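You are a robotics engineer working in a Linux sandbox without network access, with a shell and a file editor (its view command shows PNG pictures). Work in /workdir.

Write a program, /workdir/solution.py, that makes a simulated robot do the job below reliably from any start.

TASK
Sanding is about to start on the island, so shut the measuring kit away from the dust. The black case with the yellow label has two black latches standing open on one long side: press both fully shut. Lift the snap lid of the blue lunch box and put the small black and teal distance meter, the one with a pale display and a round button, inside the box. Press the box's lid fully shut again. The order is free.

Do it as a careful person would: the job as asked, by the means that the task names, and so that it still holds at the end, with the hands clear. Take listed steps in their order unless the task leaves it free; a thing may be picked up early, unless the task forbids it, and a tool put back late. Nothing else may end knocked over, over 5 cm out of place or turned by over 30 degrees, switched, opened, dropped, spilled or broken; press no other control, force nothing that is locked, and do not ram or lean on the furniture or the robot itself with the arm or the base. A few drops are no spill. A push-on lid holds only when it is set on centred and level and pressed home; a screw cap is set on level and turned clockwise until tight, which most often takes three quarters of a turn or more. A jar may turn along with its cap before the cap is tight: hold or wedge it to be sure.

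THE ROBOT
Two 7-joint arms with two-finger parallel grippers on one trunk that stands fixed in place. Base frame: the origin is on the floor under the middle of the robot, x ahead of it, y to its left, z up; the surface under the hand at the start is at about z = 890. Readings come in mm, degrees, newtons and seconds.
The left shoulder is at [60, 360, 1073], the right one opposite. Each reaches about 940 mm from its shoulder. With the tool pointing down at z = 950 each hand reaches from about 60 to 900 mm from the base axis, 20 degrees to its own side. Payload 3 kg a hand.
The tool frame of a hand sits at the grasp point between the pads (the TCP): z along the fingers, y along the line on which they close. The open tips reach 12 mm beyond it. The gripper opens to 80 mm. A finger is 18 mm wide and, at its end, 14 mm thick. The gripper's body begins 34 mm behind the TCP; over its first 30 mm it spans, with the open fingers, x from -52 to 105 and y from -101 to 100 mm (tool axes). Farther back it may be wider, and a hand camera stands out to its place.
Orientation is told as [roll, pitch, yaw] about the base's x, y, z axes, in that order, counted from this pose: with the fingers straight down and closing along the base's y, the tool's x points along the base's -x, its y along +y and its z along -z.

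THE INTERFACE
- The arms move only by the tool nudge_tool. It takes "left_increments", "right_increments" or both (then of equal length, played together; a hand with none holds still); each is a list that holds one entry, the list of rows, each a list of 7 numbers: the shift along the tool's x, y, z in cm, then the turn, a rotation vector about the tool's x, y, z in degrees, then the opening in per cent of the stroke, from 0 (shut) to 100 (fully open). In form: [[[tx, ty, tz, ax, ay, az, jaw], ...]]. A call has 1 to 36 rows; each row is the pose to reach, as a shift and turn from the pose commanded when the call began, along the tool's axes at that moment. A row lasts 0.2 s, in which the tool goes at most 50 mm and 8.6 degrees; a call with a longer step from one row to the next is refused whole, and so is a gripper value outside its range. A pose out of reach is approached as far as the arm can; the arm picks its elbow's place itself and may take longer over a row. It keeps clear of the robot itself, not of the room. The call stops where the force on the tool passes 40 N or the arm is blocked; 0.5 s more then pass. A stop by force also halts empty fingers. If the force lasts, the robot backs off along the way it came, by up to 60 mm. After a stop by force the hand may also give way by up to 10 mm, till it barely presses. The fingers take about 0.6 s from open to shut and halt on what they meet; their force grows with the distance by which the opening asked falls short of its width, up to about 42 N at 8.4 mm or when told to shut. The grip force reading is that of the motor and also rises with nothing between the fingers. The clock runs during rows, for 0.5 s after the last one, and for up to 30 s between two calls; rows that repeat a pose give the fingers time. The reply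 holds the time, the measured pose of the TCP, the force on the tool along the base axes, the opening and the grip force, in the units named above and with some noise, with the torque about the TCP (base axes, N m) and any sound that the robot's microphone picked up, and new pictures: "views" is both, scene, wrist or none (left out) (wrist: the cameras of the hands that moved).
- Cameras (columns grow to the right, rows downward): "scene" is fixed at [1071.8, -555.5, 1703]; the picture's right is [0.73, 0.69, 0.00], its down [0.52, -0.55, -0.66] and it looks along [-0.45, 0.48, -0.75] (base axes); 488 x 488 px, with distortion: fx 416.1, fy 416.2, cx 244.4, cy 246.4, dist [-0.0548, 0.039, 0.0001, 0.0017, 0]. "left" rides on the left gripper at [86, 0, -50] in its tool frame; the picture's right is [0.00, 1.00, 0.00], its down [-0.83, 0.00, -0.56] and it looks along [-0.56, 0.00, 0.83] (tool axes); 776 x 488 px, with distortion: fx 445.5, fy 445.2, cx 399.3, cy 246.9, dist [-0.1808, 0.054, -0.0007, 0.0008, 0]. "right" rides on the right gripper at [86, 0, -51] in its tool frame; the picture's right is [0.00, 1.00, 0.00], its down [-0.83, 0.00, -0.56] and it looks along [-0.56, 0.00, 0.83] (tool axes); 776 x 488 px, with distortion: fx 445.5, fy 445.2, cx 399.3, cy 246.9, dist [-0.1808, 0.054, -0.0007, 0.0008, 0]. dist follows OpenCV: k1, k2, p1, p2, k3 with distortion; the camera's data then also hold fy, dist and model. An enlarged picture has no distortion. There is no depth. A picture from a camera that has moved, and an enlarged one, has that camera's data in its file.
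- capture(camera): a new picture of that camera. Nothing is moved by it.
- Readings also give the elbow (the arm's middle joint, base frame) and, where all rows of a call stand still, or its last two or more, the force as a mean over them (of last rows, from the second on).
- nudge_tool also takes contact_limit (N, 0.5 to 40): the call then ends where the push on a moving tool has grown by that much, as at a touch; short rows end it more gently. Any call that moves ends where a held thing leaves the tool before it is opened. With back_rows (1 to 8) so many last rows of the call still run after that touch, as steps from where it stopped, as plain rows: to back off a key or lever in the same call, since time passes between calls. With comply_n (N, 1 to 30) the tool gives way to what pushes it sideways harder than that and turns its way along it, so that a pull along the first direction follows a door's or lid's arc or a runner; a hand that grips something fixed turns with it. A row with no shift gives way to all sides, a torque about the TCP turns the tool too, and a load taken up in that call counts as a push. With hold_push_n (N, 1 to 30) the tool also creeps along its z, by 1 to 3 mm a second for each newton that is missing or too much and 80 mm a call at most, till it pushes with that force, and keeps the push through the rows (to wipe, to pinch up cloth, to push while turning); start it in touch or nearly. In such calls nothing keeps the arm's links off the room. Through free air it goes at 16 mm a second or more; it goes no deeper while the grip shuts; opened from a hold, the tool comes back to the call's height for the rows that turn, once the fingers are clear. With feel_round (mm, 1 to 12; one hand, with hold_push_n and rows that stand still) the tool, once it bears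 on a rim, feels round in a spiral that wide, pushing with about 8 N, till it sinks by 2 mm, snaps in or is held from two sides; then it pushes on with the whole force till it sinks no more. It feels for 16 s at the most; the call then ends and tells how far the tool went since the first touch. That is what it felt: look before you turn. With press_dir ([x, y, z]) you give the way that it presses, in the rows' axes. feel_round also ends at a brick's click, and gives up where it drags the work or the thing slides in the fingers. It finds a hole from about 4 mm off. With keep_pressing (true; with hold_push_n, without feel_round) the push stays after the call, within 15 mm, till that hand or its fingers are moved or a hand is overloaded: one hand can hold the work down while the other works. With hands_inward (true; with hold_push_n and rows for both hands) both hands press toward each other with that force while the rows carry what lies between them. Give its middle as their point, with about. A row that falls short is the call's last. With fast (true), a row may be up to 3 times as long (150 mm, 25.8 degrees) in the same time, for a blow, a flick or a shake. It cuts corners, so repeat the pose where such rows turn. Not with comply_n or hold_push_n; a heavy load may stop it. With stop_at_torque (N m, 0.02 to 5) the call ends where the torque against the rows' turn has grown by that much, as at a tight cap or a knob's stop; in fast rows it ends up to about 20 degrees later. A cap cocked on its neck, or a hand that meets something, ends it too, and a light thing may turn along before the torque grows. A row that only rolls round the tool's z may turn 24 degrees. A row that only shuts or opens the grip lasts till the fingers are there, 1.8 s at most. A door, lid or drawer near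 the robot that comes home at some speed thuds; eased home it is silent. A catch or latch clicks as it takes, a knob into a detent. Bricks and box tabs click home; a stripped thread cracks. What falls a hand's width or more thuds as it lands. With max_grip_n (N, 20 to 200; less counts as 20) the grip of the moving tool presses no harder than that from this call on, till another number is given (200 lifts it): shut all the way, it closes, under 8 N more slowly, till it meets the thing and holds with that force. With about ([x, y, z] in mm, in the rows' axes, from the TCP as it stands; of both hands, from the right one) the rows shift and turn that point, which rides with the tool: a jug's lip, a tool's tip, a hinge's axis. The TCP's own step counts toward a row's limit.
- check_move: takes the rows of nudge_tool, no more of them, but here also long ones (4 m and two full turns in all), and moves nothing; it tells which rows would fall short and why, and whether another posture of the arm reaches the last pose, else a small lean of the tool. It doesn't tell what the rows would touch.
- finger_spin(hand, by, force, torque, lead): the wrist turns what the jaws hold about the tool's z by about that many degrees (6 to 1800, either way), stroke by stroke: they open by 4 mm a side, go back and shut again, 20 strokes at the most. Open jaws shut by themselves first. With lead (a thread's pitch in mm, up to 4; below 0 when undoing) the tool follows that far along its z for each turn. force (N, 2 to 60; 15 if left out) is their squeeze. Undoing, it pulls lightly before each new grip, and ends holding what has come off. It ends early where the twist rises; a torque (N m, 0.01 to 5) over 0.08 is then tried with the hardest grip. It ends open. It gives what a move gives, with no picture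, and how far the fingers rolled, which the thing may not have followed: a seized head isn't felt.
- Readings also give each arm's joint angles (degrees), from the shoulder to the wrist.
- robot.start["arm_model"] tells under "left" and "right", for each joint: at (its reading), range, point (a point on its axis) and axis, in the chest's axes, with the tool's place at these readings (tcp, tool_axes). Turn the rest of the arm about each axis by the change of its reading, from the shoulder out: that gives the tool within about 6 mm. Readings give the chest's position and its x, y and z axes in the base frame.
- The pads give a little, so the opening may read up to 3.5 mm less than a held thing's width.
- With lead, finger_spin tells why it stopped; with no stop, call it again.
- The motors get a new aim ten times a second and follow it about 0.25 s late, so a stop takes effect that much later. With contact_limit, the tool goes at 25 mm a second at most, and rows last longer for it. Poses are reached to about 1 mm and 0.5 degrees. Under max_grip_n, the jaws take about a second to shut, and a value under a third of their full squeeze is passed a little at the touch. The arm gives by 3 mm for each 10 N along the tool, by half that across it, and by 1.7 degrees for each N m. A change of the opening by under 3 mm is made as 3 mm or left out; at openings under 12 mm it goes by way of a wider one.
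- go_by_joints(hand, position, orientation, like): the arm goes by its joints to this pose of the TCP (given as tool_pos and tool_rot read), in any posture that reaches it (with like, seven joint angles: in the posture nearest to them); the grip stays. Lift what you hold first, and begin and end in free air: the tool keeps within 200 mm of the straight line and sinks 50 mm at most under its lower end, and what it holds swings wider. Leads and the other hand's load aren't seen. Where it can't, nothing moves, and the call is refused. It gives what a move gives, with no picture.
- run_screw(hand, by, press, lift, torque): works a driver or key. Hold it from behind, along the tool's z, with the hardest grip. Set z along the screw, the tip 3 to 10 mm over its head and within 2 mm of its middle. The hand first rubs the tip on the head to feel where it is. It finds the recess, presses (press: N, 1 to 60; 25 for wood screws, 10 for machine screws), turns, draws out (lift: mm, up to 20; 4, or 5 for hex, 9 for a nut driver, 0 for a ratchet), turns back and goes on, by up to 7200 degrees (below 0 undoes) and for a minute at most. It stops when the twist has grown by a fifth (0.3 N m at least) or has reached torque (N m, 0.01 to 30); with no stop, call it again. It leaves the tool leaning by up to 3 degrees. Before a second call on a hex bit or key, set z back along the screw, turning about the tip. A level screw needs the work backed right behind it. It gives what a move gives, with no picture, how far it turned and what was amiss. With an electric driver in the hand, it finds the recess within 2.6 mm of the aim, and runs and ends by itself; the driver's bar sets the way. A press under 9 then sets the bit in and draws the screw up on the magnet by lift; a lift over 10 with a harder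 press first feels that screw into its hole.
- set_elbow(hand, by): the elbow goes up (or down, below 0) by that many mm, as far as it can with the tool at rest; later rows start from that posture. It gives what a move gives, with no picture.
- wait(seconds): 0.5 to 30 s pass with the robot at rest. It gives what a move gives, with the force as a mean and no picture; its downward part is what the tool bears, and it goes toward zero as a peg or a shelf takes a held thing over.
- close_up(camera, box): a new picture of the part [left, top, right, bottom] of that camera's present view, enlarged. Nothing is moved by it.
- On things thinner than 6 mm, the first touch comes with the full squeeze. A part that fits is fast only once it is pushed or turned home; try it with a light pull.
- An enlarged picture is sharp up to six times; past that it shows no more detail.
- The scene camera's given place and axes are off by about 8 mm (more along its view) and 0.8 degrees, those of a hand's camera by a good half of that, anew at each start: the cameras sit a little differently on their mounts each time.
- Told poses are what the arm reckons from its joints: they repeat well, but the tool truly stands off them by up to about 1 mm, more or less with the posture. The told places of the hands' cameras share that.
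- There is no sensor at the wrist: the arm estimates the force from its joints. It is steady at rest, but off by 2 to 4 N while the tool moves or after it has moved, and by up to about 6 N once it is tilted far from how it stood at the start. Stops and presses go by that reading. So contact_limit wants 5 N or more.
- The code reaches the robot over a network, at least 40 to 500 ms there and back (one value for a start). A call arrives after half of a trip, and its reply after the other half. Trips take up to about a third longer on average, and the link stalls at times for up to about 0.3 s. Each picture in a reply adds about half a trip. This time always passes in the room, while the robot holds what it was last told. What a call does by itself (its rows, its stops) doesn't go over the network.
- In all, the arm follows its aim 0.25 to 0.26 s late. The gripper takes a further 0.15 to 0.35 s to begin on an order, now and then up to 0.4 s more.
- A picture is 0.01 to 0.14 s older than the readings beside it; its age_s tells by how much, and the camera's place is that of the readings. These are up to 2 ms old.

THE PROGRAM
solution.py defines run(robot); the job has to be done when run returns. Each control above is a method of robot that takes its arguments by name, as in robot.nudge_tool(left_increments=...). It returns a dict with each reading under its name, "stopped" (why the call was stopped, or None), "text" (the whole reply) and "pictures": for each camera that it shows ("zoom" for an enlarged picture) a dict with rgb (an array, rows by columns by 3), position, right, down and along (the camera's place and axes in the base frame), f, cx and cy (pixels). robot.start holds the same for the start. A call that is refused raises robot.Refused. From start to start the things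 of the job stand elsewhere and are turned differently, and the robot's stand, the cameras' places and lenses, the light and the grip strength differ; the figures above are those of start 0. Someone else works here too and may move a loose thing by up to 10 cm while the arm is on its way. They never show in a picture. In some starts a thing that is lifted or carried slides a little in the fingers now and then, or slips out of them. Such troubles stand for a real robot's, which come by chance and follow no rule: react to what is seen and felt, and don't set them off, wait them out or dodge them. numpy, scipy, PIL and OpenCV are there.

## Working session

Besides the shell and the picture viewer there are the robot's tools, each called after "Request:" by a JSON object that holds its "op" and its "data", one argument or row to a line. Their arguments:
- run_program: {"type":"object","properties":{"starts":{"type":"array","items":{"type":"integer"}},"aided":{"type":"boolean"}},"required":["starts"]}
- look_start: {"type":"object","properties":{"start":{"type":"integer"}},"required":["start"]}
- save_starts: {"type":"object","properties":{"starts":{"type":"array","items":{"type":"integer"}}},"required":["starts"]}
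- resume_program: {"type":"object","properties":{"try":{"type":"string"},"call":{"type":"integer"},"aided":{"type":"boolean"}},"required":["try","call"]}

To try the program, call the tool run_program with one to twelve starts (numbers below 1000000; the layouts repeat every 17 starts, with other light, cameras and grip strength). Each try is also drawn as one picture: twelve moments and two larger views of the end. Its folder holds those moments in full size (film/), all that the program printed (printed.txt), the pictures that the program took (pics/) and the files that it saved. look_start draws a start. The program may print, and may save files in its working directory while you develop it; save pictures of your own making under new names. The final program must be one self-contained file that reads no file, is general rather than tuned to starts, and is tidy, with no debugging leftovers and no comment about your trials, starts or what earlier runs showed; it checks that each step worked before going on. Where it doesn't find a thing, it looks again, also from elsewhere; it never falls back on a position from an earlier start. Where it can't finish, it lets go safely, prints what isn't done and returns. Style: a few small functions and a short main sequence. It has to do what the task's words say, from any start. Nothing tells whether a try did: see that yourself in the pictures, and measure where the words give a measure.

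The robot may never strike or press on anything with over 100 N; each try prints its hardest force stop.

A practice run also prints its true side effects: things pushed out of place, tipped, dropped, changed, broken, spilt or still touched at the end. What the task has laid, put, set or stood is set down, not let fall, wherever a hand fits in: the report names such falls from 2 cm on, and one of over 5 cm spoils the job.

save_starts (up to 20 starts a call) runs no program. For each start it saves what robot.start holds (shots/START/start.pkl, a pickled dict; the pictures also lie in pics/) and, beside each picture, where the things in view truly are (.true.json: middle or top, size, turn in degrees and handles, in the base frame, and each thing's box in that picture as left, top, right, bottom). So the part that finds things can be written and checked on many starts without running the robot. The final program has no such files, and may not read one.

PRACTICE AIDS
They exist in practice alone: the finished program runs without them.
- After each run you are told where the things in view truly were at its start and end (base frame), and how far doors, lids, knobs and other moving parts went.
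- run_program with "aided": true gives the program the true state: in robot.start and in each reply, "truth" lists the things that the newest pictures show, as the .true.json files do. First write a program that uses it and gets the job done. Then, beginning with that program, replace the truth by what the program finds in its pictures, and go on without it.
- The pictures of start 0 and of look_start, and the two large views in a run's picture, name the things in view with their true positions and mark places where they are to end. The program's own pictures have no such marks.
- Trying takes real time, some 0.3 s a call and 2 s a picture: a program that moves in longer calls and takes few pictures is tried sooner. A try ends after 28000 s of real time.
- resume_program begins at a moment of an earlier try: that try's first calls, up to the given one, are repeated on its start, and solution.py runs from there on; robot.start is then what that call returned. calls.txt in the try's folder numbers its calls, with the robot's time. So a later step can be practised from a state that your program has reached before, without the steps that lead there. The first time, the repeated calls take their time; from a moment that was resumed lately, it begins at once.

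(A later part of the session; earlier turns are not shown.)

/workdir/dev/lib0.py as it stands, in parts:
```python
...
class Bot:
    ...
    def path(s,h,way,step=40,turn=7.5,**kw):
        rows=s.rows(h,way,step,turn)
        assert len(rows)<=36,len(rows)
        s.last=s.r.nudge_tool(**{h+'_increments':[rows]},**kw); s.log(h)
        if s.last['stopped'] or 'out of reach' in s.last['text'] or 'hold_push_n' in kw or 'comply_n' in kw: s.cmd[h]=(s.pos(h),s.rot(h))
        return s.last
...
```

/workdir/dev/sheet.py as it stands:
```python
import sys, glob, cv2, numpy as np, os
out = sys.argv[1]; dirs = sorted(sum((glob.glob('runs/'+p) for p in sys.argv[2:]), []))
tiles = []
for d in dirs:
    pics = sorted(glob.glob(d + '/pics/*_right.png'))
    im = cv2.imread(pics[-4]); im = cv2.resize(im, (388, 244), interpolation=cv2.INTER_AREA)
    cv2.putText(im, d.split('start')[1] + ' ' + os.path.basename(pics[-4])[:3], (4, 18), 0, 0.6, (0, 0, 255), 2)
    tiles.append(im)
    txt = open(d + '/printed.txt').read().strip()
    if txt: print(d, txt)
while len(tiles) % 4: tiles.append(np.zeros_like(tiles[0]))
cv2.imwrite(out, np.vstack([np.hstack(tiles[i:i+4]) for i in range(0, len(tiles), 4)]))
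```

Request:
{"op": "run_program", "data": {
  "starts": [307,321,408,409,410,411,412,413,414,415]
}}

```text
start 307: the program ran to its end; ended at 193 s after 79 calls; force stops 0; side effects: none; picture: runs/036_start307/film.png
truly, at the start (base frame, mm): laser case left latch middle [673.0, 221.0, 942.0], turned to 70.0 degrees (shut 0.0, open 70.0); laser case right latch middle [673.0, 59.0, 942.0], turned to 70.0 degrees (shut 0.0, open 70.0); lunch box lid middle [699.0, -318.0, 957.0], turned to -0.0 degrees (shut 0.0, open 105.0); distance meter middle [623.0, -119.0, 906.0], turned 110.0 degrees; lunch box middle [699.0, -320.0, 911.0], turned 170.0 degrees; laser case lid middle [800.0, 140.0, 986.0], turned to -0.0 degrees (shut 0.0, open 105.0); laser case middle [786.0, 140.0, 922.0], turned -90.0 degrees; distance meter measure button middle [613.0, -91.0, 926.0], slid to -0.0 (shut 0.0, open 4.0)
truly, at the end (base frame, mm): laser case left latch middle [693.0, 221.0, 956.0], turned to 0.0 degrees (shut 0.0, open 70.0); laser case right latch middle [693.0, 59.0, 956.0], turned to 0.1 degrees (shut 0.0, open 70.0); lunch box lid middle [698.0, -317.0, 957.0], turned to -0.0 degrees (shut 0.0, open 105.0); lunch box middle [698.0, -319.0, 911.0], turned 169.0 degrees
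truly, parts that move: laser case left latch turns from 0 (shut) to 70 (open) degrees: 70 at the start, 0 to 70 on the way, 0 at the end; laser case right latch turns from 0 (shut) to 70 (open) degrees: 70 at the start, 0.1 to 70 on the way, 0.1 at the end; lunch box lid turns from 0 (shut) to 105 (open) degrees: -0 at the start, -0 to 105 on the way, -0 at the end; laser case lid turns from 0 (shut) to 105 (open) degrees: -0 at the start, -0 to -0 on the way, -0 at the end; distance meter measure button slides from 0 (shut) to 4 (open) mm: -0 at the start, -0 to -0 on the way, -0 at the end; third gable blank hole mark slides from 0 (shut) to 9 (open) mm: 0 at the start, 0 to 0 on the way, 0 at the end; first island cupboard left door turns from 0 (shut) to 88 (open) degrees: 0 at the start, 0 to 0 on the way, 0 at the end; second gable blank hole mark slides from 0 (shut) to 9 (open) mm: 0 at the start, 0 to 0 on the way, 0 at the end

start 321: the program ran to its end; ended at 243 s after 91 calls; force stops 0; side effects: none; picture: runs/036_start321/film.png
truly, at the start (base frame, mm): laser case left latch middle [673.0, 171.0, 942.0], turned to 70.0 degrees (shut 0.0, open 70.0); laser case right latch middle [673.0, 9.0, 942.0], turned to 70.0 degrees (shut 0.0, open 70.0); lunch box lid middle [640.0, -332.0, 957.0], turned to -0.0 degrees (shut 0.0, open 105.0); distance meter middle [707.0, -126.0, 906.0], turned 46.0 degrees; lunch box middle [639.0, -330.0, 911.0], turned 23.0 degrees
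truly, at the end (base frame, mm): laser case left latch middle [693.0, 171.0, 956.0], turned to 0.0 degrees (shut 0.0, open 70.0); laser case right latch middle [693.0, 9.0, 956.0], turned to 0.1 degrees (shut 0.0, open 70.0); lunch box lid middle [639.0, -333.0, 957.0], turned to -0.0 degrees (shut 0.0, open 105.0); lunch box middle [638.0, -331.0, 911.0], turned 24.0 degrees
truly, parts that move: laser case left latch turns from 0 (shut) to 70 (open) degrees: 70 at the start, 0 to 70 on the way, 0 at the end; laser case right latch turns from 0 (shut) to 70 (open) degrees: 70 at the start, 0.1 to 70 on the way, 0.1 at the end; lunch box lid turns from 0 (shut) to 105 (open) degrees: -0 at the start, -0 to 105 on the way, -0 at the end; laser case lid turns from 0 (shut) to 105 (open) degrees: -0 at the start, -0 to -0 on the way, -0 at the end; distance meter measure button slides from 0 (shut) to 4 (open) mm: -0 at the start, -0 to -0 on the way, -0 at the end; third gable blank hole mark slides from 0 (shut) to 9 (open) mm: 0 at the start, 0 to 0 on the way, 0 at the end; second gable blank hole mark slides from 0 (shut) to 9 (open) mm: 0 at the start, 0 to 0 on the way, 0 at the end; first gable blank hole mark slides from 0 (shut) to 9 (open) mm: 0 at the start, 0 to 0 on the way, 0 at the end

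start 408: the program ran to its end; ended at 274 s after 93 calls; force stops 0; side effects: none; picture: runs/036_start408/film.png
truly, at the start (base frame, mm): laser case left latch middle [723.0, 221.0, 942.0], turned to 70.0 degrees (shut 0.0, open 70.0); laser case right latch middle [723.0, 59.0, 942.0], turned to 70.0 degrees (shut 0.0, open 70.0); lunch box lid middle [770.0, -325.0, 957.0], turned to -0.0 degrees (shut 0.0, open 105.0); distance meter middle [685.0, -104.0, 906.0], turned 66.0 degrees; lunch box middle [773.0, -325.0, 911.0], turned -88.0 degrees; laser case lid middle [850.0, 140.0, 986.0], turned to -0.0 degrees (shut 0.0, open 105.0); distance meter measure button middle [697.0, -77.0, 926.0], slid to -0.0 (shut 0.0, open 4.0); laser case middle [836.0, 140.0, 922.0], turned -90.0 degrees
truly, at the end (base frame, mm): laser case left latch middle [743.0, 221.0, 956.0], turned to 0.0 degrees (shut 0.0, open 70.0); laser case right latch middle [743.0, 59.0, 956.0], turned to 0.1 degrees (shut 0.0, open 70.0); lunch box lid middle [766.0, -325.0, 957.0], turned to -0.0 degrees (shut 0.0, open 105.0); lunch box middle [769.0, -325.0, 911.0], turned -87.0 degrees
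truly, parts that move: laser case left latch turns from 0 (shut) to 70 (open) degrees: 70 at the start, 0 to 70 on the way, 0 at the end; laser case right latch turns from 0 (shut) to 70 (open) degrees: 70 at the start, 0.1 to 70 on the way, 0.1 at the end; lunch box lid turns from 0 (shut) to 105 (open) degrees: -0 at the start, -0 to 105 on the way, -0 at the end; laser case lid turns from 0 (shut) to 105 (open) degrees: -0 at the start, -0 to -0 on the way, -0 at the end; distance meter measure button slides from 0 (shut) to 4 (open) mm: -0 at the start, -0 to -0 on the way, -0 at the end; third gable blank hole mark slides from 0 (shut) to 9 (open) mm: 0 at the start, 0 to 0 on the way, 0 at the end; first island cupboard left door turns from 0 (shut) to 88 (open) degrees: 0 at the start, 0 to 0 on the way, 0 at the end; second gable blank hole mark slides from 0 (shut) to 9 (open) mm: 0 at the start, 0 to 0 on the way, 0 at the end

start 409: the program ran to its end; ended at 188 s after 80 calls; force stops 0; side effects: none; picture: runs/036_start409/film.png
truly, at the start (base frame, mm): laser case left latch middle [673.0, 221.0, 942.0], turned to 70.0 degrees (shut 0.0, open 70.0); laser case right latch middle [673.0, 59.0, 942.0], turned to 70.0 degrees (shut 0.0, open 70.0); lunch box lid middle [699.0, -317.0, 957.0], turned to -0.0 degrees (shut 0.0, open 105.0); distance meter middle [623.0, -119.0, 906.0], turned 110.0 degrees; lunch box middle [699.0, -320.0, 911.0], turned 170.0 degrees; distance meter measure button middle [613.0, -91.0, 926.0], slid to -0.0 (shut 0.0, open 4.0); laser case lid middle [800.0, 140.0, 986.0], turned to -0.0 degrees (shut 0.0, open 105.0); cup hinge middle [803.0, -532.0, 902.0], turned 174.0 degrees
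truly, at the end (base frame, mm): laser case left latch middle [692.0, 221.0, 956.0], turned to 0.0 degrees (shut 0.0, open 70.0); laser case right latch middle [692.0, 59.0, 956.0], turned to 0.1 degrees (shut 0.0, open 70.0); lunch box lid middle [699.0, -317.0, 957.0], turned to -0.0 degrees (shut 0.0, open 105.0); lunch box middle [699.0, -320.0, 911.0], turned 170.0 degrees
truly, parts that move: laser case left latch turns from 0 (shut) to 70 (open) degrees: 70 at the start, 0 to 70 on the way, 0 at the end; laser case right latch turns from 0 (shut) to 70 (open) degrees: 70 at the start, 0.1 to 70 on the way, 0.1 at the end; lunch box lid turns from 0 (shut) to 105 (open) degrees: -0 at the start, -0 to 105 on the way, -0 at the end; distance meter measure button slides from 0 (shut) to 4 (open) mm: -0 at the start, -0 to -0 on the way, -0 at the end; laser case lid turns from 0 (shut) to 105 (open) degrees: -0 at the start, -0 to -0 on the way, -0 at the end; third gable blank hole mark slides from 0 (shut) to 9 (open) mm: 0 at the start, 0 to 0 on the way, 0 at the end; first island cupboard left door turns from 0 (shut) to 88 (open) degrees: 0 at the start, 0 to 0 on the way, 0 at the end; second gable blank hole mark slides from 0 (shut) to 9 (open) mm: 0 at the start, 0 to 0 on the way, 0 at the end

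start 410: the program ran to its end; ended at 216 s after 78 calls; force stops 0; side effects: none; picture: runs/036_start410/film.png
truly, at the start (base frame, mm): laser case left latch middle [673.0, 171.0, 942.0], turned to 70.0 degrees (shut 0.0, open 70.0); laser case right latch middle [673.0, 9.0, 942.0], turned to 70.0 degrees (shut 0.0, open 70.0); lunch box lid middle [624.0, -409.0, 957.0], turned to -0.0 degrees (shut 0.0, open 105.0); distance meter middle [604.0, -104.0, 906.0], turned 82.0 degrees; lunch box middle [624.0, -412.0, 911.0], turned 174.0 degrees; laser case lid middle [800.0, 90.0, 986.0], turned to -0.0 degrees (shut 0.0, open 105.0); distance meter measure button middle [608.0, -74.0, 926.0], slid to -0.0 (shut 0.0, open 4.0)
truly, at the end (base frame, mm): laser case left latch middle [693.0, 171.0, 956.0], turned to 0.0 degrees (shut 0.0, open 70.0); laser case right latch middle [693.0, 9.0, 956.0], turned to -0.0 degrees (shut 0.0, open 70.0); lunch box lid middle [623.0, -410.0, 957.0], turned to -0.0 degrees (shut 0.0, open 105.0); lunch box middle [623.0, -413.0, 911.0], turned 173.0 degrees
truly, parts that move: laser case left latch turns from 0 (shut) to 70 (open) degrees: 70 at the start, 0 to 70 on the way, 0 at the end; laser case right latch turns from 0 (shut) to 70 (open) degrees: 70 at the start, -0 to 70 on the way, -0 at the end; lunch box lid turns from 0 (shut) to 105 (open) degrees: -0 at the start, -0 to 105 on the way, -0 at the end; laser case lid turns from 0 (shut) to 105 (open) degrees: -0 at the start, -0 to -0 on the way, -0 at the end; distance meter measure button slides from 0 (shut) to 4 (open) mm: -0 at the start, -0 to -0 on the way, -0 at the end; third gable blank hole mark slides from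 0 (shut) to 9 (open) mm: 0 at the start, 0 to 0 on the way, 0 at the end; first island cupboard left door turns from 0 (shut) to 88 (open) degrees: 0 at the start, 0 to 0 on the way, 0 at the end; second gable blank hole mark slides from 0 (shut) to 9 (open) mm: 0 at the start, 0 to 0 on the way, 0 at the end

start 411: the program ran to its end; ended at 275 s after 91 calls; force stops 0; side effects: none; picture: runs/036_start411/film.png
truly, at the start (base frame, mm): laser case left latch middle [673.0, 221.0, 942.0], turned to 70.0 degrees (shut 0.0, open 70.0); laser case right latch middle [673.0, 59.0, 942.0], turned to 70.0 degrees (shut 0.0, open 70.0); lunch box lid middle [776.0, -341.0, 957.0], turned to -0.0 degrees (shut 0.0, open 105.0); distance meter middle [592.0, -226.0, 906.0], turned 165.0 degrees; lunch box middle [779.0, -341.0, 911.0], turned -97.0 degrees; laser case lid middle [800.0, 140.0, 986.0], turned to -0.0 degrees (shut 0.0, open 105.0); distance meter measure button middle [563.0, -218.0, 926.0], slid to -0.0 (shut 0.0, open 4.0); laser case middle [786.0, 140.0, 922.0], turned -90.0 degrees
truly, at the end (base frame, mm): laser case left latch middle [693.0, 221.0, 956.0], turned to 0.1 degrees (shut 0.0, open 70.0); laser case right latch middle [693.0, 59.0, 956.0], turned to 0.1 degrees (shut 0.0, open 70.0); lunch box lid middle [775.0, -341.0, 957.0], turned to -0.0 degrees (shut 0.0, open 105.0); lunch box middle [778.0, -342.0, 911.0], turned -98.0 degrees
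truly, parts that move: laser case left latch turns from 0 (shut) to 70 (open) degrees: 70 at the start, 0.1 to 70 on the way, 0.1 at the end; laser case right latch turns from 0 (shut) to 70 (open) degrees: 70 at the start, 0.1 to 70 on the way, 0.1 at the end; lunch box lid turns from 0 (shut) to 105 (open) degrees: -0 at the start, -0 to 105 on the way, -0 at the end; laser case lid turns from 0 (shut) to 105 (open) degrees: -0 at the start, -0 to -0 on the way, -0 at the end; distance meter measure button slides from 0 (shut) to 4 (open) mm: -0 at the start, -0 to -0 on the way, -0 at the end; third gable blank hole mark slides from 0 (shut) to 9 (open) mm: 0 at the start, 0 to 0 on the way, 0 at the end; yellow tape measure hook slides from 0 (shut) to 75 (open) mm: -0 at the start, -0 to -0 on the way, -0 at the end; second gable blank hole mark slides from 0 (shut) to 9 (open) mm: 0 at the start, 0 to 0 on the way, 0 at the end

start 412: the program ran to its end; ended at 232 s after 92 calls; force stops 0; side effects: none; picture: runs/036_start412/film.png
truly, at the start (base frame, mm): laser case left latch middle [673.0, 171.0, 942.0], turned to 70.0 degrees (shut 0.0, open 70.0); laser case right latch middle [673.0, 9.0, 942.0], turned to 70.0 degrees (shut 0.0, open 70.0); lunch box lid middle [658.0, -357.0, 957.0], turned to -0.0 degrees (shut 0.0, open 105.0); distance meter middle [763.0, -171.0, 906.0], turned -11.0 degrees; lunch box middle [661.0, -357.0, 911.0], turned -87.0 degrees; laser case lid middle [800.0, 90.0, 986.0], turned to -0.0 degrees (shut 0.0, open 105.0); laser case middle [786.0, 90.0, 922.0], turned -90.0 degrees
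truly, at the end (base frame, mm): laser case left latch middle [692.0, 171.0, 956.0], turned to 0.0 degrees (shut 0.0, open 70.0); laser case right latch middle [693.0, 9.0, 956.0], turned to 0.1 degrees (shut 0.0, open 70.0); lunch box lid middle [659.0, -357.0, 957.0], turned to -0.0 degrees (shut 0.0, open 105.0); lunch box middle [662.0, -357.0, 911.0], turned -87.0 degrees
truly, parts that move: laser case left latch turns from 0 (shut) to 70 (open) degrees: 70 at the start, 0 to 70 on the way, 0 at the end; laser case right latch turns from 0 (shut) to 70 (open) degrees: 70 at the start, 0.1 to 70 on the way, 0.1 at the end; lunch box lid turns from 0 (shut) to 105 (open) degrees: -0 at the start, -0 to 105 on the way, -0 at the end; laser case lid turns from 0 (shut) to 105 (open) degrees: -0 at the start, -0 to -0 on the way, -0 at the end; distance meter measure button slides from 0 (shut) to 4 (open) mm: -0 at the start, -0 to -0 on the way, -0 at the end; third gable blank hole mark slides from 0 (shut) to 9 (open) mm: 0 at the start, 0 to 0 on the way, 0 at the end; first island cupboard left door turns from 0 (shut) to 88 (open) degrees: 0 at the start, 0 to 0 on the way, 0 at the end; second gable blank hole mark slides from 0 (shut) to 9 (open) mm: 0 at the start, 0 to 0 on the way, 0 at the end

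start 413: the program ran to its end; ended at 239 s after 90 calls; force stops 0; side effects: none; picture: runs/036_start413/film.png
truly, at the start (base frame, mm): laser case left latch middle [673.0, 271.0, 942.0], turned to 70.0 degrees (shut 0.0, open 70.0); laser case right latch middle [673.0, 109.0, 942.0], turned to 70.0 degrees (shut 0.0, open 70.0); lunch box lid middle [793.0, -187.0, 957.0], turned to -0.0 degrees (shut 0.0, open 105.0); distance meter middle [613.0, -215.0, 906.0], turned 18.0 degrees; lunch box middle [796.0, -188.0, 911.0], turned -108.0 degrees; laser case lid middle [800.0, 190.0, 986.0], turned to -0.0 degrees (shut 0.0, open 105.0); distance meter measure button middle [641.0, -206.0, 926.0], slid to -0.0 (shut 0.0, open 4.0); laser case middle [786.0, 190.0, 922.0], turned -90.0 degrees
truly, at the end (base frame, mm): laser case left latch middle [693.0, 271.0, 956.0], turned to 0.0 degrees (shut 0.0, open 70.0); laser case right latch middle [693.0, 109.0, 956.0], turned to 0.1 degrees (shut 0.0, open 70.0); lunch box lid middle [796.0, -188.0, 957.0], turned to -0.0 degrees (shut 0.0, open 105.0); lunch box middle [798.0, -189.0, 911.0], turned -109.0 degrees
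truly, parts that move: laser case left latch turns from 0 (shut) to 70 (open) degrees: 70 at the start, 0 to 70 on the way, 0 at the end; laser case right latch turns from 0 (shut) to 70 (open) degrees: 70 at the start, 0.1 to 70 on the way, 0.1 at the end; lunch box lid turns from 0 (shut) to 105 (open) degrees: -0 at the start, -0 to 105 on the way, -0 at the end; laser case lid turns from 0 (shut) to 105 (open) degrees: -0 at the start, -0 to -0 on the way, -0 at the end; distance meter measure button slides from 0 (shut) to 4 (open) mm: -0 at the start, -0 to -0 on the way, -0 at the end; third gable blank hole mark slides from 0 (shut) to 9 (open) mm: 0 at the start, 0 to 0 on the way, 0 at the end; yellow tape measure hook slides from 0 (shut) to 75 (open) mm: -0 at the start, -0 to -0 on the way, -0 at the end; first island cupboard left door turns from 0 (shut) to 88 (open) degrees: 0 at the start, 0 to 0 on the way, 0 at the end

start 414: the program ran to its end; ended at 197 s after 80 calls; force stops 0; side effects: none; picture: runs/036_start414/film.png
truly, at the start (base frame, mm): laser case left latch middle [723.0, 221.0, 942.0], turned to 70.0 degrees (shut 0.0, open 70.0); laser case right latch middle [723.0, 59.0, 942.0], turned to 70.0 degrees (shut 0.0, open 70.0); lunch box lid middle [735.0, -260.0, 957.0], turned to -0.0 degrees (shut 0.0, open 105.0); distance meter middle [625.0, -26.0, 906.0], turned -32.0 degrees; lunch box middle [737.0, -258.0, 911.0], turned -34.0 degrees; distance meter measure button middle [651.0, -42.0, 926.0], slid to -0.0 (shut 0.0, open 4.0)
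truly, at the end (base frame, mm): laser case left latch middle [743.0, 221.0, 956.0], turned to 0.1 degrees (shut 0.0, open 70.0); laser case right latch middle [743.0, 59.0, 956.0], turned to 0.1 degrees (shut 0.0, open 70.0); lunch box lid middle [735.0, -261.0, 957.0], turned to -0.0 degrees (shut 0.0, open 105.0); lunch box middle [737.0, -259.0, 911.0], turned -34.0 degrees
truly, parts that move: laser case left latch turns from 0 (shut) to 70 (open) degrees: 70 at the start, 0.1 to 70 on the way, 0.1 at the end; laser case right latch turns from 0 (shut) to 70 (open) degrees: 70 at the start, 0.1 to 70 on the way, 0.1 at the end; lunch box lid turns from 0 (shut) to 105 (open) degrees: -0 at the start, -0 to 105 on the way, -0 at the end; distance meter measure button slides from 0 (shut) to 4 (open) mm: -0 at the start, -0 to -0 on the way, -0 at the end; laser case lid turns from 0 (shut) to 105 (open) degrees: -0 at the start, -0 to -0 on the way, -0 at the end; third gable blank hole mark slides from 0 (shut) to 9 (open) mm: 0 at the start, 0 to 0 on the way, 0 at the end; first island cupboard left door turns from 0 (shut) to 88 (open) degrees: 0 at the start, 0 to 0 on the way, 0 at the end; second gable blank hole mark slides from 0 (shut) to 9 (open) mm: 0 at the start, 0 to 0 on the way, 0 at the end

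start 415: the program ran to its end; ended at 185 s after 78 calls; force stops 0; side effects: none; picture: runs/036_start415/film.png
truly, at the start (base frame, mm): laser case left latch middle [673.0, 221.0, 942.0], turned to 70.0 degrees (shut 0.0, open 70.0); laser case right latch middle [673.0, 59.0, 942.0], turned to 70.0 degrees (shut 0.0, open 70.0); lunch box lid middle [763.0, -289.0, 957.0], turned to -0.0 degrees (shut 0.0, open 105.0); distance meter middle [562.0, -178.0, 906.0], turned 60.0 degrees; lunch box middle [765.0, -287.0, 911.0], turned -37.0 degrees; distance meter measure button middle [577.0, -152.0, 926.0], slid to -0.0 (shut 0.0, open 4.0); laser case lid middle [800.0, 140.0, 986.0], turned to -0.0 degrees (shut 0.0, open 105.0)
truly, at the end (base frame, mm): laser case left latch middle [693.0, 221.0, 956.0], turned to 0.0 degrees (shut 0.0, open 70.0); laser case right latch middle [693.0, 59.0, 956.0], turned to 0.1 degrees (shut 0.0, open 70.0); lunch box lid middle [764.0, -287.0, 957.0], turned to -0.0 degrees (shut 0.0, open 105.0); lunch box middle [766.0, -285.0, 911.0], turned -37.0 degrees
truly, parts that move: laser case left latch turns from 0 (shut) to 70 (open) degrees: 70 at the start, 0 to 70 on the way, 0 at the end; laser case right latch turns from 0 (shut) to 70 (open) degrees: 70 at the start, 0.1 to 70 on the way, 0.1 at the end; lunch box lid turns from 0 (shut) to 105 (open) degrees: -0 at the start, -0 to 105 on the way, -0 at the end; distance meter measure button slides from 0 (shut) to 4 (open) mm: -0 at the start, -0 to -0 on the way, -0 at the end; laser case lid turns from 0 (shut) to 105 (open) degrees: -0 at the start, -0 to -0 on the way, -0 at the end; third gable blank hole mark slides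 from 0 (shut) to 9 (open) mm: 0 at the start, 0 to 0 on the way, 0 at the end; yellow tape measure hook slides from 0 (shut) to 75 (open) mm: -0 at the start, -0 to -0 on the way, -0 at the end; first island cupboard left door turns from 0 (shut) to 88 (open) degrees: 0 at the start, 0 to 0 on the way, 0 at the end
```

Request:
{"op": "run_program", "data": {
  "starts": [416,417,418,419,420,421,422,423,424]
}}

```text
start 416: the program ran to its end; ended at 213 s after 90 calls; force stops 0; side effects: none; picture: runs/037_start416/film.png
truly, at the start (base frame, mm): laser case left latch middle [673.0, 221.0, 942.0], turned to 70.0 degrees (shut 0.0, open 70.0); laser case right latch middle [673.0, 59.0, 942.0], turned to 70.0 degrees (shut 0.0, open 70.0); lunch box lid middle [708.0, -380.0, 957.0], turned to -0.0 degrees (shut 0.0, open 105.0); distance meter middle [661.0, -76.0, 906.0], turned -87.0 degrees; lunch box middle [709.0, -377.0, 911.0], turned -15.0 degrees; distance meter measure button middle [663.0, -106.0, 926.0], slid to -0.0 (shut 0.0, open 4.0); laser case lid middle [800.0, 140.0, 986.0], turned to -0.0 degrees (shut 0.0, open 105.0); laser case middle [786.0, 140.0, 922.0], turned -90.0 degrees; cup hinge middle [803.0, -532.0, 902.0], turned 174.0 degrees
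truly, at the end (base frame, mm): laser case left latch middle [693.0, 221.0, 956.0], turned to 0.0 degrees (shut 0.0, open 70.0); laser case right latch middle [693.0, 59.0, 956.0], turned to 0.1 degrees (shut 0.0, open 70.0); lunch box lid middle [764.0, -337.0, 957.0], turned to -0.0 degrees (shut 0.0, open 105.0); distance meter middle [759.0, -339.0, 910.0], turned 164.0 degrees; lunch box middle [764.0, -335.0, 911.0], turned -16.0 degrees
truly, parts that move: laser case left latch turns from 0 (shut) to 70 (open) degrees: 70 at the start, 0 to 70 on the way, 0 at the end; laser case right latch turns from 0 (shut) to 70 (open) degrees: 70 at the start, 0.1 to 70 on the way, 0.1 at the end; lunch box lid turns from 0 (shut) to 105 (open) degrees: -0 at the start, -0 to 105 on the way, -0 at the end; distance meter measure button slides from 0 (shut) to 4 (open) mm: -0 at the start, -0 to -0 on the way, -0 at the end; laser case lid turns from 0 (shut) to 105 (open) degrees: -0 at the start, -0 to -0 on the way, -0 at the end; third gable blank hole mark slides from 0 (shut) to 9 (open) mm: 0 at the start, 0 to 0 on the way, 0 at the end; yellow tape measure hook slides from 0 (shut) to 75 (open) mm: -0 at the start, -0 to -0 on the way, -0 at the end; second gable blank hole mark slides from 0 (shut) to 9 (open) mm: 0 at the start, 0 to 0 on the way, 0 at the end

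start 417: the program ran to its end; ended at 228 s after 91 calls; force stops 0; side effects: none; picture: runs/037_start417/film.png
truly, at the start (base frame, mm): laser case left latch middle [673.0, 221.0, 942.0], turned to 70.0 degrees (shut 0.0, open 70.0); laser case right latch middle [673.0, 59.0, 942.0], turned to 70.0 degrees (shut 0.0, open 70.0); lunch box lid middle [785.0, -268.0, 957.0], turned to -0.0 degrees (shut 0.0, open 105.0); distance meter middle [547.0, 106.0, 906.0], turned -13.0 degrees; lunch box middle [788.0, -267.0, 911.0], turned -80.0 degrees; laser case lid middle [800.0, 140.0, 986.0], turned to -0.0 degrees (shut 0.0, open 105.0); distance meter measure button middle [576.0, 99.0, 926.0], slid to -0.0 (shut 0.0, open 4.0)
truly, at the end (base frame, mm): laser case left latch middle [693.0, 221.0, 956.0], turned to 0.0 degrees (shut 0.0, open 70.0); laser case right latch middle [693.0, 59.0, 956.0], turned to 0.1 degrees (shut 0.0, open 70.0); lunch box lid middle [803.0, -325.0, 957.0], turned to -0.0 degrees (shut 0.0, open 105.0); lunch box middle [805.0, -324.0, 911.0], turned -80.0 degrees
truly, parts that move: laser case left latch turns from 0 (shut) to 70 (open) degrees: 70 at the start, 0 to 70 on the way, 0 at the end; laser case right latch turns from 0 (shut) to 70 (open) degrees: 70 at the start, 0.1 to 70 on the way, 0.1 at the end; lunch box lid turns from 0 (shut) to 105 (open) degrees: -0 at the start, -0 to 105 on the way, -0 at the end; laser case lid turns from 0 (shut) to 105 (open) degrees: -0 at the start, -0 to -0 on the way, -0 at the end; distance meter measure button slides from 0 (shut) to 4 (open) mm: -0 at the start, -0 to -0 on the way, -0 at the end; third gable blank hole mark slides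 from 0 (shut) to 9 (open) mm: 0 at the start, 0 to 0 on the way, 0 at the end; second gable blank hole mark slides from 0 (shut) to 9 (open) mm: 0 at the start, 0 to 0 on the way, 0 at the end; first gable blank hole mark slides from 0 (shut) to 9 (open) mm: 0 at the start, 0 to 0 on the way, 0 at the end

start 418: the program ran to its end; ended at 288 s after 97 calls; force stops 0; side effects: none; picture: runs/037_start418/film.png
truly, at the start (base frame, mm): laser case left latch middle [723.0, 171.0, 942.0], turned to 70.0 degrees (shut 0.0, open 70.0); laser case right latch middle [723.0, 9.0, 942.0], turned to 70.0 degrees (shut 0.0, open 70.0); lunch box lid middle [790.0, -341.0, 957.0], turned to -0.0 degrees (shut 0.0, open 105.0); distance meter middle [638.0, -96.0, 906.0], turned -161.0 degrees; lunch box middle [792.0, -340.0, 911.0], turned -65.0 degrees; distance meter measure button middle [610.0, -106.0, 926.0], slid to -0.0 (shut 0.0, open 4.0)
truly, at the end (base frame, mm): laser case left latch middle [743.0, 171.0, 956.0], turned to 0.0 degrees (shut 0.0, open 70.0); laser case right latch middle [743.0, 9.0, 956.0], turned to 0.1 degrees (shut 0.0, open 70.0); lunch box lid middle [787.0, -345.0, 957.0], turned to -0.0 degrees (shut 0.0, open 105.0); lunch box middle [789.0, -344.0, 911.0], turned -64.0 degrees
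truly, parts that move: laser case left latch turns from 0 (shut) to 70 (open) degrees: 70 at the start, 0 to 70 on the way, 0 at the end; laser case right latch turns from 0 (shut) to 70 (open) degrees: 70 at the start, 0.1 to 70 on the way, 0.1 at the end; lunch box lid turns from 0 (shut) to 105 (open) degrees: -0 at the start, -0 to 105 on the way, -0 at the end; distance meter measure button slides from 0 (shut) to 4 (open) mm: -0 at the start, -0 to -0 on the way, -0 at the end; laser case lid turns from 0 (shut) to 105 (open) degrees: -0 at the start, -0 to -0 on the way, -0 at the end; third gable blank hole mark slides from 0 (shut) to 9 (open) mm: 0 at the start, 0 to 0 on the way, 0 at the end; yellow tape measure hook slides from 0 (shut) to 75 (open) mm: -0 at the start, -0 to -0 on the way, -0 at the end; first island cupboard left door turns from 0 (shut) to 88 (open) degrees: 0 at the start, 0 to 0 on the way, 0 at the end

start 419: the program ran to its end; ended at 250 s after 93 calls; force stops 0; side effects: none; picture: runs/037_start419/film.png
truly, at the start (base frame, mm): laser case left latch middle [673.0, 221.0, 942.0], turned to 70.0 degrees (shut 0.0, open 70.0); laser case right latch middle [673.0, 59.0, 942.0], turned to 70.0 degrees (shut 0.0, open 70.0); lunch box lid middle [769.0, -118.0, 957.0], turned to -0.0 degrees (shut 0.0, open 105.0); distance meter middle [730.0, -282.0, 906.0], turned -167.0 degrees; lunch box middle [772.0, -118.0, 911.0], turned -93.0 degrees; laser case lid middle [800.0, 140.0, 986.0], turned to -0.0 degrees (shut 0.0, open 105.0); distance meter measure button middle [701.0, -289.0, 926.0], slid to -0.0 (shut 0.0, open 4.0); laser case middle [786.0, 140.0, 922.0], turned -90.0 degrees
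truly, at the end (base frame, mm): laser case left latch middle [693.0, 221.0, 956.0], turned to 0.0 degrees (shut 0.0, open 70.0); laser case right latch middle [693.0, 59.0, 956.0], turned to 0.1 degrees (shut 0.0, open 70.0); lunch box lid middle [767.0, -118.0, 957.0], turned to -0.0 degrees (shut 0.0, open 105.0); lunch box middle [770.0, -118.0, 911.0], turned -92.0 degrees
truly, parts that move: laser case left latch turns from 0 (shut) to 70 (open) degrees: 70 at the start, -0 to 70 on the way, 0 at the end; laser case right latch turns from 0 (shut) to 70 (open) degrees: 70 at the start, 0.1 to 70 on the way, 0.1 at the end; lunch box lid turns from 0 (shut) to 105 (open) degrees: -0 at the start, -0 to 105 on the way, -0 at the end; laser case lid turns from 0 (shut) to 105 (open) degrees: -0 at the start, -0 to -0 on the way, -0 at the end; distance meter measure button slides from 0 (shut) to 4 (open) mm: -0 at the start, -0 to -0 on the way, -0 at the end; third gable blank hole mark slides from 0 (shut) to 9 (open) mm: 0 at the start, 0 to 0 on the way, 0 at the end; yellow tape measure hook slides from 0 (shut) to 75 (open) mm: -0 at the start, -0 to -0 on the way, -0 at the end; second gable blank hole mark slides from 0 (shut) to 9 (open) mm: 0 at the start, 0 to 0 on the way, 0 at the end

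start 420: the program ran to its end; ended at 194 s after 78 calls; force stops 0; side effects: none; picture: runs/037_start420/film.png
truly, at the start (base frame, mm): laser case left latch middle [673.0, 221.0, 942.0], turned to 70.0 degrees (shut 0.0, open 70.0); laser case right latch middle [673.0, 59.0, 942.0], turned to 70.0 degrees (shut 0.0, open 70.0); lunch box lid middle [754.0, -284.0, 957.0], turned to -0.0 degrees (shut 0.0, open 105.0); distance meter middle [560.0, -74.0, 906.0], turned -96.0 degrees; lunch box middle [756.0, -286.0, 911.0], turned -142.0 degrees; laser case lid middle [800.0, 140.0, 986.0], turned to -0.0 degrees (shut 0.0, open 105.0); laser case middle [786.0, 140.0, 922.0], turned -90.0 degrees; distance meter measure button middle [557.0, -104.0, 926.0], slid to -0.0 (shut 0.0, open 4.0)
truly, at the end (base frame, mm): laser case left latch middle [693.0, 221.0, 956.0], turned to 0.0 degrees (shut 0.0, open 70.0); laser case right latch middle [693.0, 59.0, 956.0], turned to 0.1 degrees (shut 0.0, open 70.0); lunch box lid middle [751.0, -282.0, 957.0], turned to -0.0 degrees (shut 0.0, open 105.0); lunch box middle [753.0, -284.0, 911.0], turned -142.0 degrees
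truly, parts that move: laser case left latch turns from 0 (shut) to 70 (open) degrees: 70 at the start, 0 to 70 on the way, 0 at the end; laser case right latch turns from 0 (shut) to 70 (open) degrees: 70 at the start, 0.1 to 70 on the way, 0.1 at the end; lunch box lid turns from 0 (shut) to 105 (open) degrees: -0 at the start, -0 to 105 on the way, -0 at the end; laser case lid turns from 0 (shut) to 105 (open) degrees: -0 at the start, -0 to -0 on the way, -0 at the end; distance meter measure button slides from 0 (shut) to 4 (open) mm: -0 at the start, -0 to -0 on the way, -0 at the end; third gable blank hole mark slides from 0 (shut) to 9 (open) mm: 0 at the start, 0 to 0 on the way, 0 at the end; yellow tape measure hook slides from 0 (shut) to 75 (open) mm: -0 at the start, -0 to -0 on the way, -0 at the end; first island cupboard left door turns from 0 (shut) to 88 (open) degrees: 0 at the start, 0 to 0 on the way, 0 at the end

start 421: the program ran to its end; ended at 196 s after 78 calls; force stops 0; side effects: none; picture: runs/037_start421/film.png
truly, at the start (base frame, mm): laser case left latch middle [673.0, 221.0, 942.0], turned to 70.0 degrees (shut 0.0, open 70.0); laser case right latch middle [673.0, 59.0, 942.0], turned to 70.0 degrees (shut 0.0, open 70.0); lunch box lid middle [774.0, -297.0, 957.0], turned to -0.0 degrees (shut 0.0, open 105.0); distance meter middle [594.0, -53.0, 906.0], turned -68.0 degrees; lunch box middle [775.0, -299.0, 911.0], turned -150.0 degrees; distance meter measure button middle [605.0, -81.0, 926.0], slid to -0.0 (shut 0.0, open 4.0); laser case lid middle [800.0, 140.0, 986.0], turned to -0.0 degrees (shut 0.0, open 105.0)
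truly, at the end (base frame, mm): laser case left latch middle [693.0, 221.0, 956.0], turned to 0.1 degrees (shut 0.0, open 70.0); laser case right latch middle [693.0, 59.0, 956.0], turned to 0.1 degrees (shut 0.0, open 70.0); lunch box lid middle [774.0, -299.0, 957.0], turned to -0.0 degrees (shut 0.0, open 105.0); lunch box middle [775.0, -302.0, 911.0], turned -151.0 degrees
truly, parts that move: laser case left latch turns from 0 (shut) to 70 (open) degrees: 70 at the start, 0.1 to 70 on the way, 0.1 at the end; laser case right latch turns from 0 (shut) to 70 (open) degrees: 70 at the start, 0.1 to 70 on the way, 0.1 at the end; lunch box lid turns from 0 (shut) to 105 (open) degrees: -0 at the start, -0 to 105 on the way, -0 at the end; distance meter measure button slides from 0 (shut) to 4 (open) mm: -0 at the start, -0 to -0 on the way, -0 at the end; laser case lid turns from 0 (shut) to 105 (open) degrees: -0 at the start, -0 to -0 on the way, -0 at the end; third gable blank hole mark slides from 0 (shut) to 9 (open) mm: 0 at the start, 0 to 0 on the way, 0 at the end; yellow tape measure hook slides from 0 (shut) to 75 (open) mm: -0 at the start, -0 to -0 on the way, -0 at the end; first island cupboard left door turns from 0 (shut) to 88 (open) degrees: 0 at the start, 0 to 0 on the way, 0 at the end

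start 422: the program ran to its end; ended at 226 s after 79 calls; force stops 0; side effects: none; picture: runs/037_start422/film.png
truly, at the start (base frame, mm): laser case left latch middle [673.0, 221.0, 942.0], turned to 70.0 degrees (shut 0.0, open 70.0); laser case right latch middle [673.0, 59.0, 942.0], turned to 70.0 degrees (shut 0.0, open 70.0); lunch box lid middle [788.0, -394.0, 957.0], turned to -0.0 degrees (shut 0.0, open 105.0); distance meter middle [758.0, -112.0, 906.0], turned 52.0 degrees; lunch box middle [788.0, -391.0, 911.0], turned -5.0 degrees; cup hinge middle [803.0, -532.0, 902.0], turned 174.0 degrees; distance meter measure button middle [776.0, -88.0, 926.0], slid to -0.0 (shut 0.0, open 4.0); laser case lid middle [800.0, 140.0, 986.0], turned to -0.0 degrees (shut 0.0, open 105.0)
truly, at the end (base frame, mm): laser case left latch middle [693.0, 221.0, 956.0], turned to 0.0 degrees (shut 0.0, open 70.0); laser case right latch middle [693.0, 59.0, 956.0], turned to 0.1 degrees (shut 0.0, open 70.0); lunch box lid middle [787.0, -398.0, 957.0], turned to -0.0 degrees (shut 0.0, open 105.0); lunch box middle [788.0, -395.0, 911.0], turned -5.0 degrees
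truly, parts that move: laser case left latch turns from 0 (shut) to 70 (open) degrees: 70 at the start, 0 to 70 on the way, 0 at the end; laser case right latch turns from 0 (shut) to 70 (open) degrees: 70 at the start, 0.1 to 70 on the way, 0.1 at the end; lunch box lid turns from 0 (shut) to 105 (open) degrees: -0 at the start, -0 to 105 on the way, -0 at the end; distance meter measure button slides from 0 (shut) to 4 (open) mm: -0 at the start, -0 to -0 on the way, -0 at the end; laser case lid turns from 0 (shut) to 105 (open) degrees: -0 at the start, -0 to -0 on the way, -0 at the end; third gable blank hole mark slides from 0 (shut) to 9 (open) mm: 0 at the start, 0 to 0 on the way, 0 at the end; yellow tape measure hook slides from 0 (shut) to 75 (open) mm: -0 at the start, -0 to -0 on the way, -0 at the end; second gable blank hole mark slides from 0 (shut) to 9 (open) mm: 0 at the start, 0 to 0 on the way, 0 at the end

start 423: the program ran to its end; ended at 221 s after 94 calls; force stops 0; side effects: none; picture: runs/037_start423/film.png
truly, at the start (base frame, mm): laser case left latch middle [673.0, 171.0, 942.0], turned to 70.0 degrees (shut 0.0, open 70.0); laser case right latch middle [673.0, 9.0, 942.0], turned to 70.0 degrees (shut 0.0, open 70.0); lunch box lid middle [640.0, -332.0, 957.0], turned to -0.0 degrees (shut 0.0, open 105.0); distance meter middle [707.0, -126.0, 906.0], turned 46.0 degrees; lunch box middle [639.0, -330.0, 911.0], turned 23.0 degrees; laser case lid middle [800.0, 90.0, 986.0], turned to -0.0 degrees (shut 0.0, open 105.0); distance meter measure button middle [728.0, -104.0, 926.0], slid to -0.0 (shut 0.0, open 4.0); laser case middle [786.0, 90.0, 922.0], turned -90.0 degrees
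truly, at the end (base frame, mm): laser case left latch middle [693.0, 171.0, 956.0], turned to 0.0 degrees (shut 0.0, open 70.0); laser case right latch middle [692.0, 9.0, 956.0], turned to 0.1 degrees (shut 0.0, open 70.0); lunch box lid middle [642.0, -335.0, 957.0], turned to -0.0 degrees (shut 0.0, open 105.0); lunch box middle [641.0, -332.0, 911.0], turned 24.0 degrees
truly, parts that move: laser case left latch turns from 0 (shut) to 70 (open) degrees: 70 at the start, 0 to 70 on the way, 0 at the end; laser case right latch turns from 0 (shut) to 70 (open) degrees: 70 at the start, 0.1 to 70 on the way, 0.1 at the end; lunch box lid turns from 0 (shut) to 105 (open) degrees: -0 at the start, -0 to 105 on the way, -0 at the end; laser case lid turns from 0 (shut) to 105 (open) degrees: -0 at the start, -0 to -0 on the way, -0 at the end; distance meter measure button slides from 0 (shut) to 4 (open) mm: -0 at the start, -0 to -0 on the way, -0 at the end; third gable blank hole mark slides from 0 (shut) to 9 (open) mm: 0 at the start, 0 to 0 on the way, 0 at the end; second gable blank hole mark slides from 0 (shut) to 9 (open) mm: 0 at the start, 0 to 0 on the way, 0 at the end; first gable blank hole mark slides from 0 (shut) to 9 (open) mm: 0 at the start, 0 to 0 on the way, 0 at the end

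start 424: the program ran to its end; ended at 244 s after 91 calls; force stops 0; side effects: none; picture: runs/037_start424/film.png
truly, at the start (base frame, mm): laser case left latch middle [673.0, 171.0, 942.0], turned to 70.0 degrees (shut 0.0, open 70.0); laser case right latch middle [673.0, 9.0, 942.0], turned to 70.0 degrees (shut 0.0, open 70.0); lunch box lid middle [664.0, -397.0, 957.0], turned to -0.0 degrees (shut 0.0, open 105.0); distance meter middle [664.0, -194.0, 906.0], turned -56.0 degrees; lunch box middle [665.0, -399.0, 911.0], turned -156.0 degrees; laser case lid middle [800.0, 90.0, 986.0], turned to -0.0 degrees (shut 0.0, open 105.0); laser case middle [786.0, 90.0, 922.0], turned -90.0 degrees; distance meter measure button middle [681.0, -219.0, 926.0], slid to -0.0 (shut 0.0, open 4.0)
truly, at the end (base frame, mm): laser case left latch middle [693.0, 171.0, 956.0], turned to 0.0 degrees (shut 0.0, open 70.0); laser case right latch middle [693.0, 9.0, 956.0], turned to 0.1 degrees (shut 0.0, open 70.0); lunch box lid middle [664.0, -397.0, 957.0], turned to -0.0 degrees (shut 0.0, open 105.0); lunch box middle [665.0, -399.0, 911.0], turned -156.0 degrees
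truly, parts that move: laser case left latch turns from 0 (shut) to 70 (open) degrees: 70 at the start, 0 to 70 on the way, 0 at the end; laser case right latch turns from 0 (shut) to 70 (open) degrees: 70 at the start, 0.1 to 70 on the way, 0.1 at the end; lunch box lid turns from 0 (shut) to 105 (open) degrees: -0 at the start, -0 to 105 on the way, -0 at the end; laser case lid turns from 0 (shut) to 105 (open) degrees: -0 at the start, -0 to -0 on the way, -0 at the end; distance meter measure button slides from 0 (shut) to 4 (open) mm: -0 at the start, -0 to -0 on the way, -0 at the end; third gable blank hole mark slides from 0 (shut) to 9 (open) mm: 0 at the start, 0 to 0 on the way, 0 at the end; second gable blank hole mark slides from 0 (shut) to 9 (open) mm: 0 at the start, 0 to 0 on the way, 0 at the end; first gable blank hole mark slides from 0 (shut) to 9 (open) mm: 0 at the start, 0 to 0 on the way, 0 at the end
```

```bash
cd /workdir && python dev/sheet.py /tmp/sheet1.png '036_*' '037_*'; for d in runs/036_* runs/037_*; do cmp -s $d/solution.py solution.py || echo differs $d; echo "$d R=$(ls $d/pics/*_right.png | wc -l) L=$(ls $d/pics/*_left.png | wc -l) printed=$(wc -c < $d/printed.txt)"; done
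cat > dev/strip2.py <<'EOF'
import sys, glob, cv2, numpy as np, os
out = sys.argv[1]; tiles = []; N=8
for d in sys.argv[2:]:
    pics = sorted(glob.glob(d + '/pics/*_right.png'))[1:-4]
    for p in pics:
        im = cv2.resize(cv2.imread(p), (200, 126), interpolation=cv2.INTER_AREA)
        cv2.putText(im, d.split('start')[1] + ' ' + os.path.basename(p)[:3], (4, 14), 0, 0.45, (0, 0, 255), 2)
        tiles.append(im)
    while len(tiles) % N: tiles.append(np.zeros_like(tiles[0]))
cv2.imwrite(out, np.vstack([np.hstack(tiles[i:i+N]) for i in range(0, len(tiles), N)]))
EOF
python dev/strip2.py /tmp/s1.png runs/036_start408 runs/036_start411 runs/036_start412 runs/036_start413 runs/037_start416; python dev/strip2.py /tmp/s2.png runs/037_start417 runs/037_start418 runs/037_start419 runs/037_start423 runs/037_start424
```

```text
runs/036_start307 R=14 L=7 printed=0
runs/036_start321 R=17 L=7 printed=0
runs/036_start408 R=21 L=7 printed=0
runs/036_start409 R=14 L=7 printed=0
runs/036_start410 R=14 L=7 printed=0
runs/036_start411 R=20 L=7 printed=0
runs/036_start412 R=17 L=7 printed=0
runs/036_start413 R=17 L=7 printed=0
runs/036_start414 R=15 L=7 printed=0
runs/036_start415 R=14 L=7 printed=0
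runs/037_start416 R=19 L=7 printed=0
runs/037_start417 R=19 L=7 printed=0
runs/037_start418 R=20 L=7 printed=0
runs/037_start419 R=18 L=7 printed=0
runs/037_start420 R=14 L=7 printed=0
runs/037_start421 R=14 L=7 printed=0
runs/037_start422 R=14 L=7 printed=0
runs/037_start423 R=17 L=7 printed=0
runs/037_start424 R=20 L=7 printed=0
```

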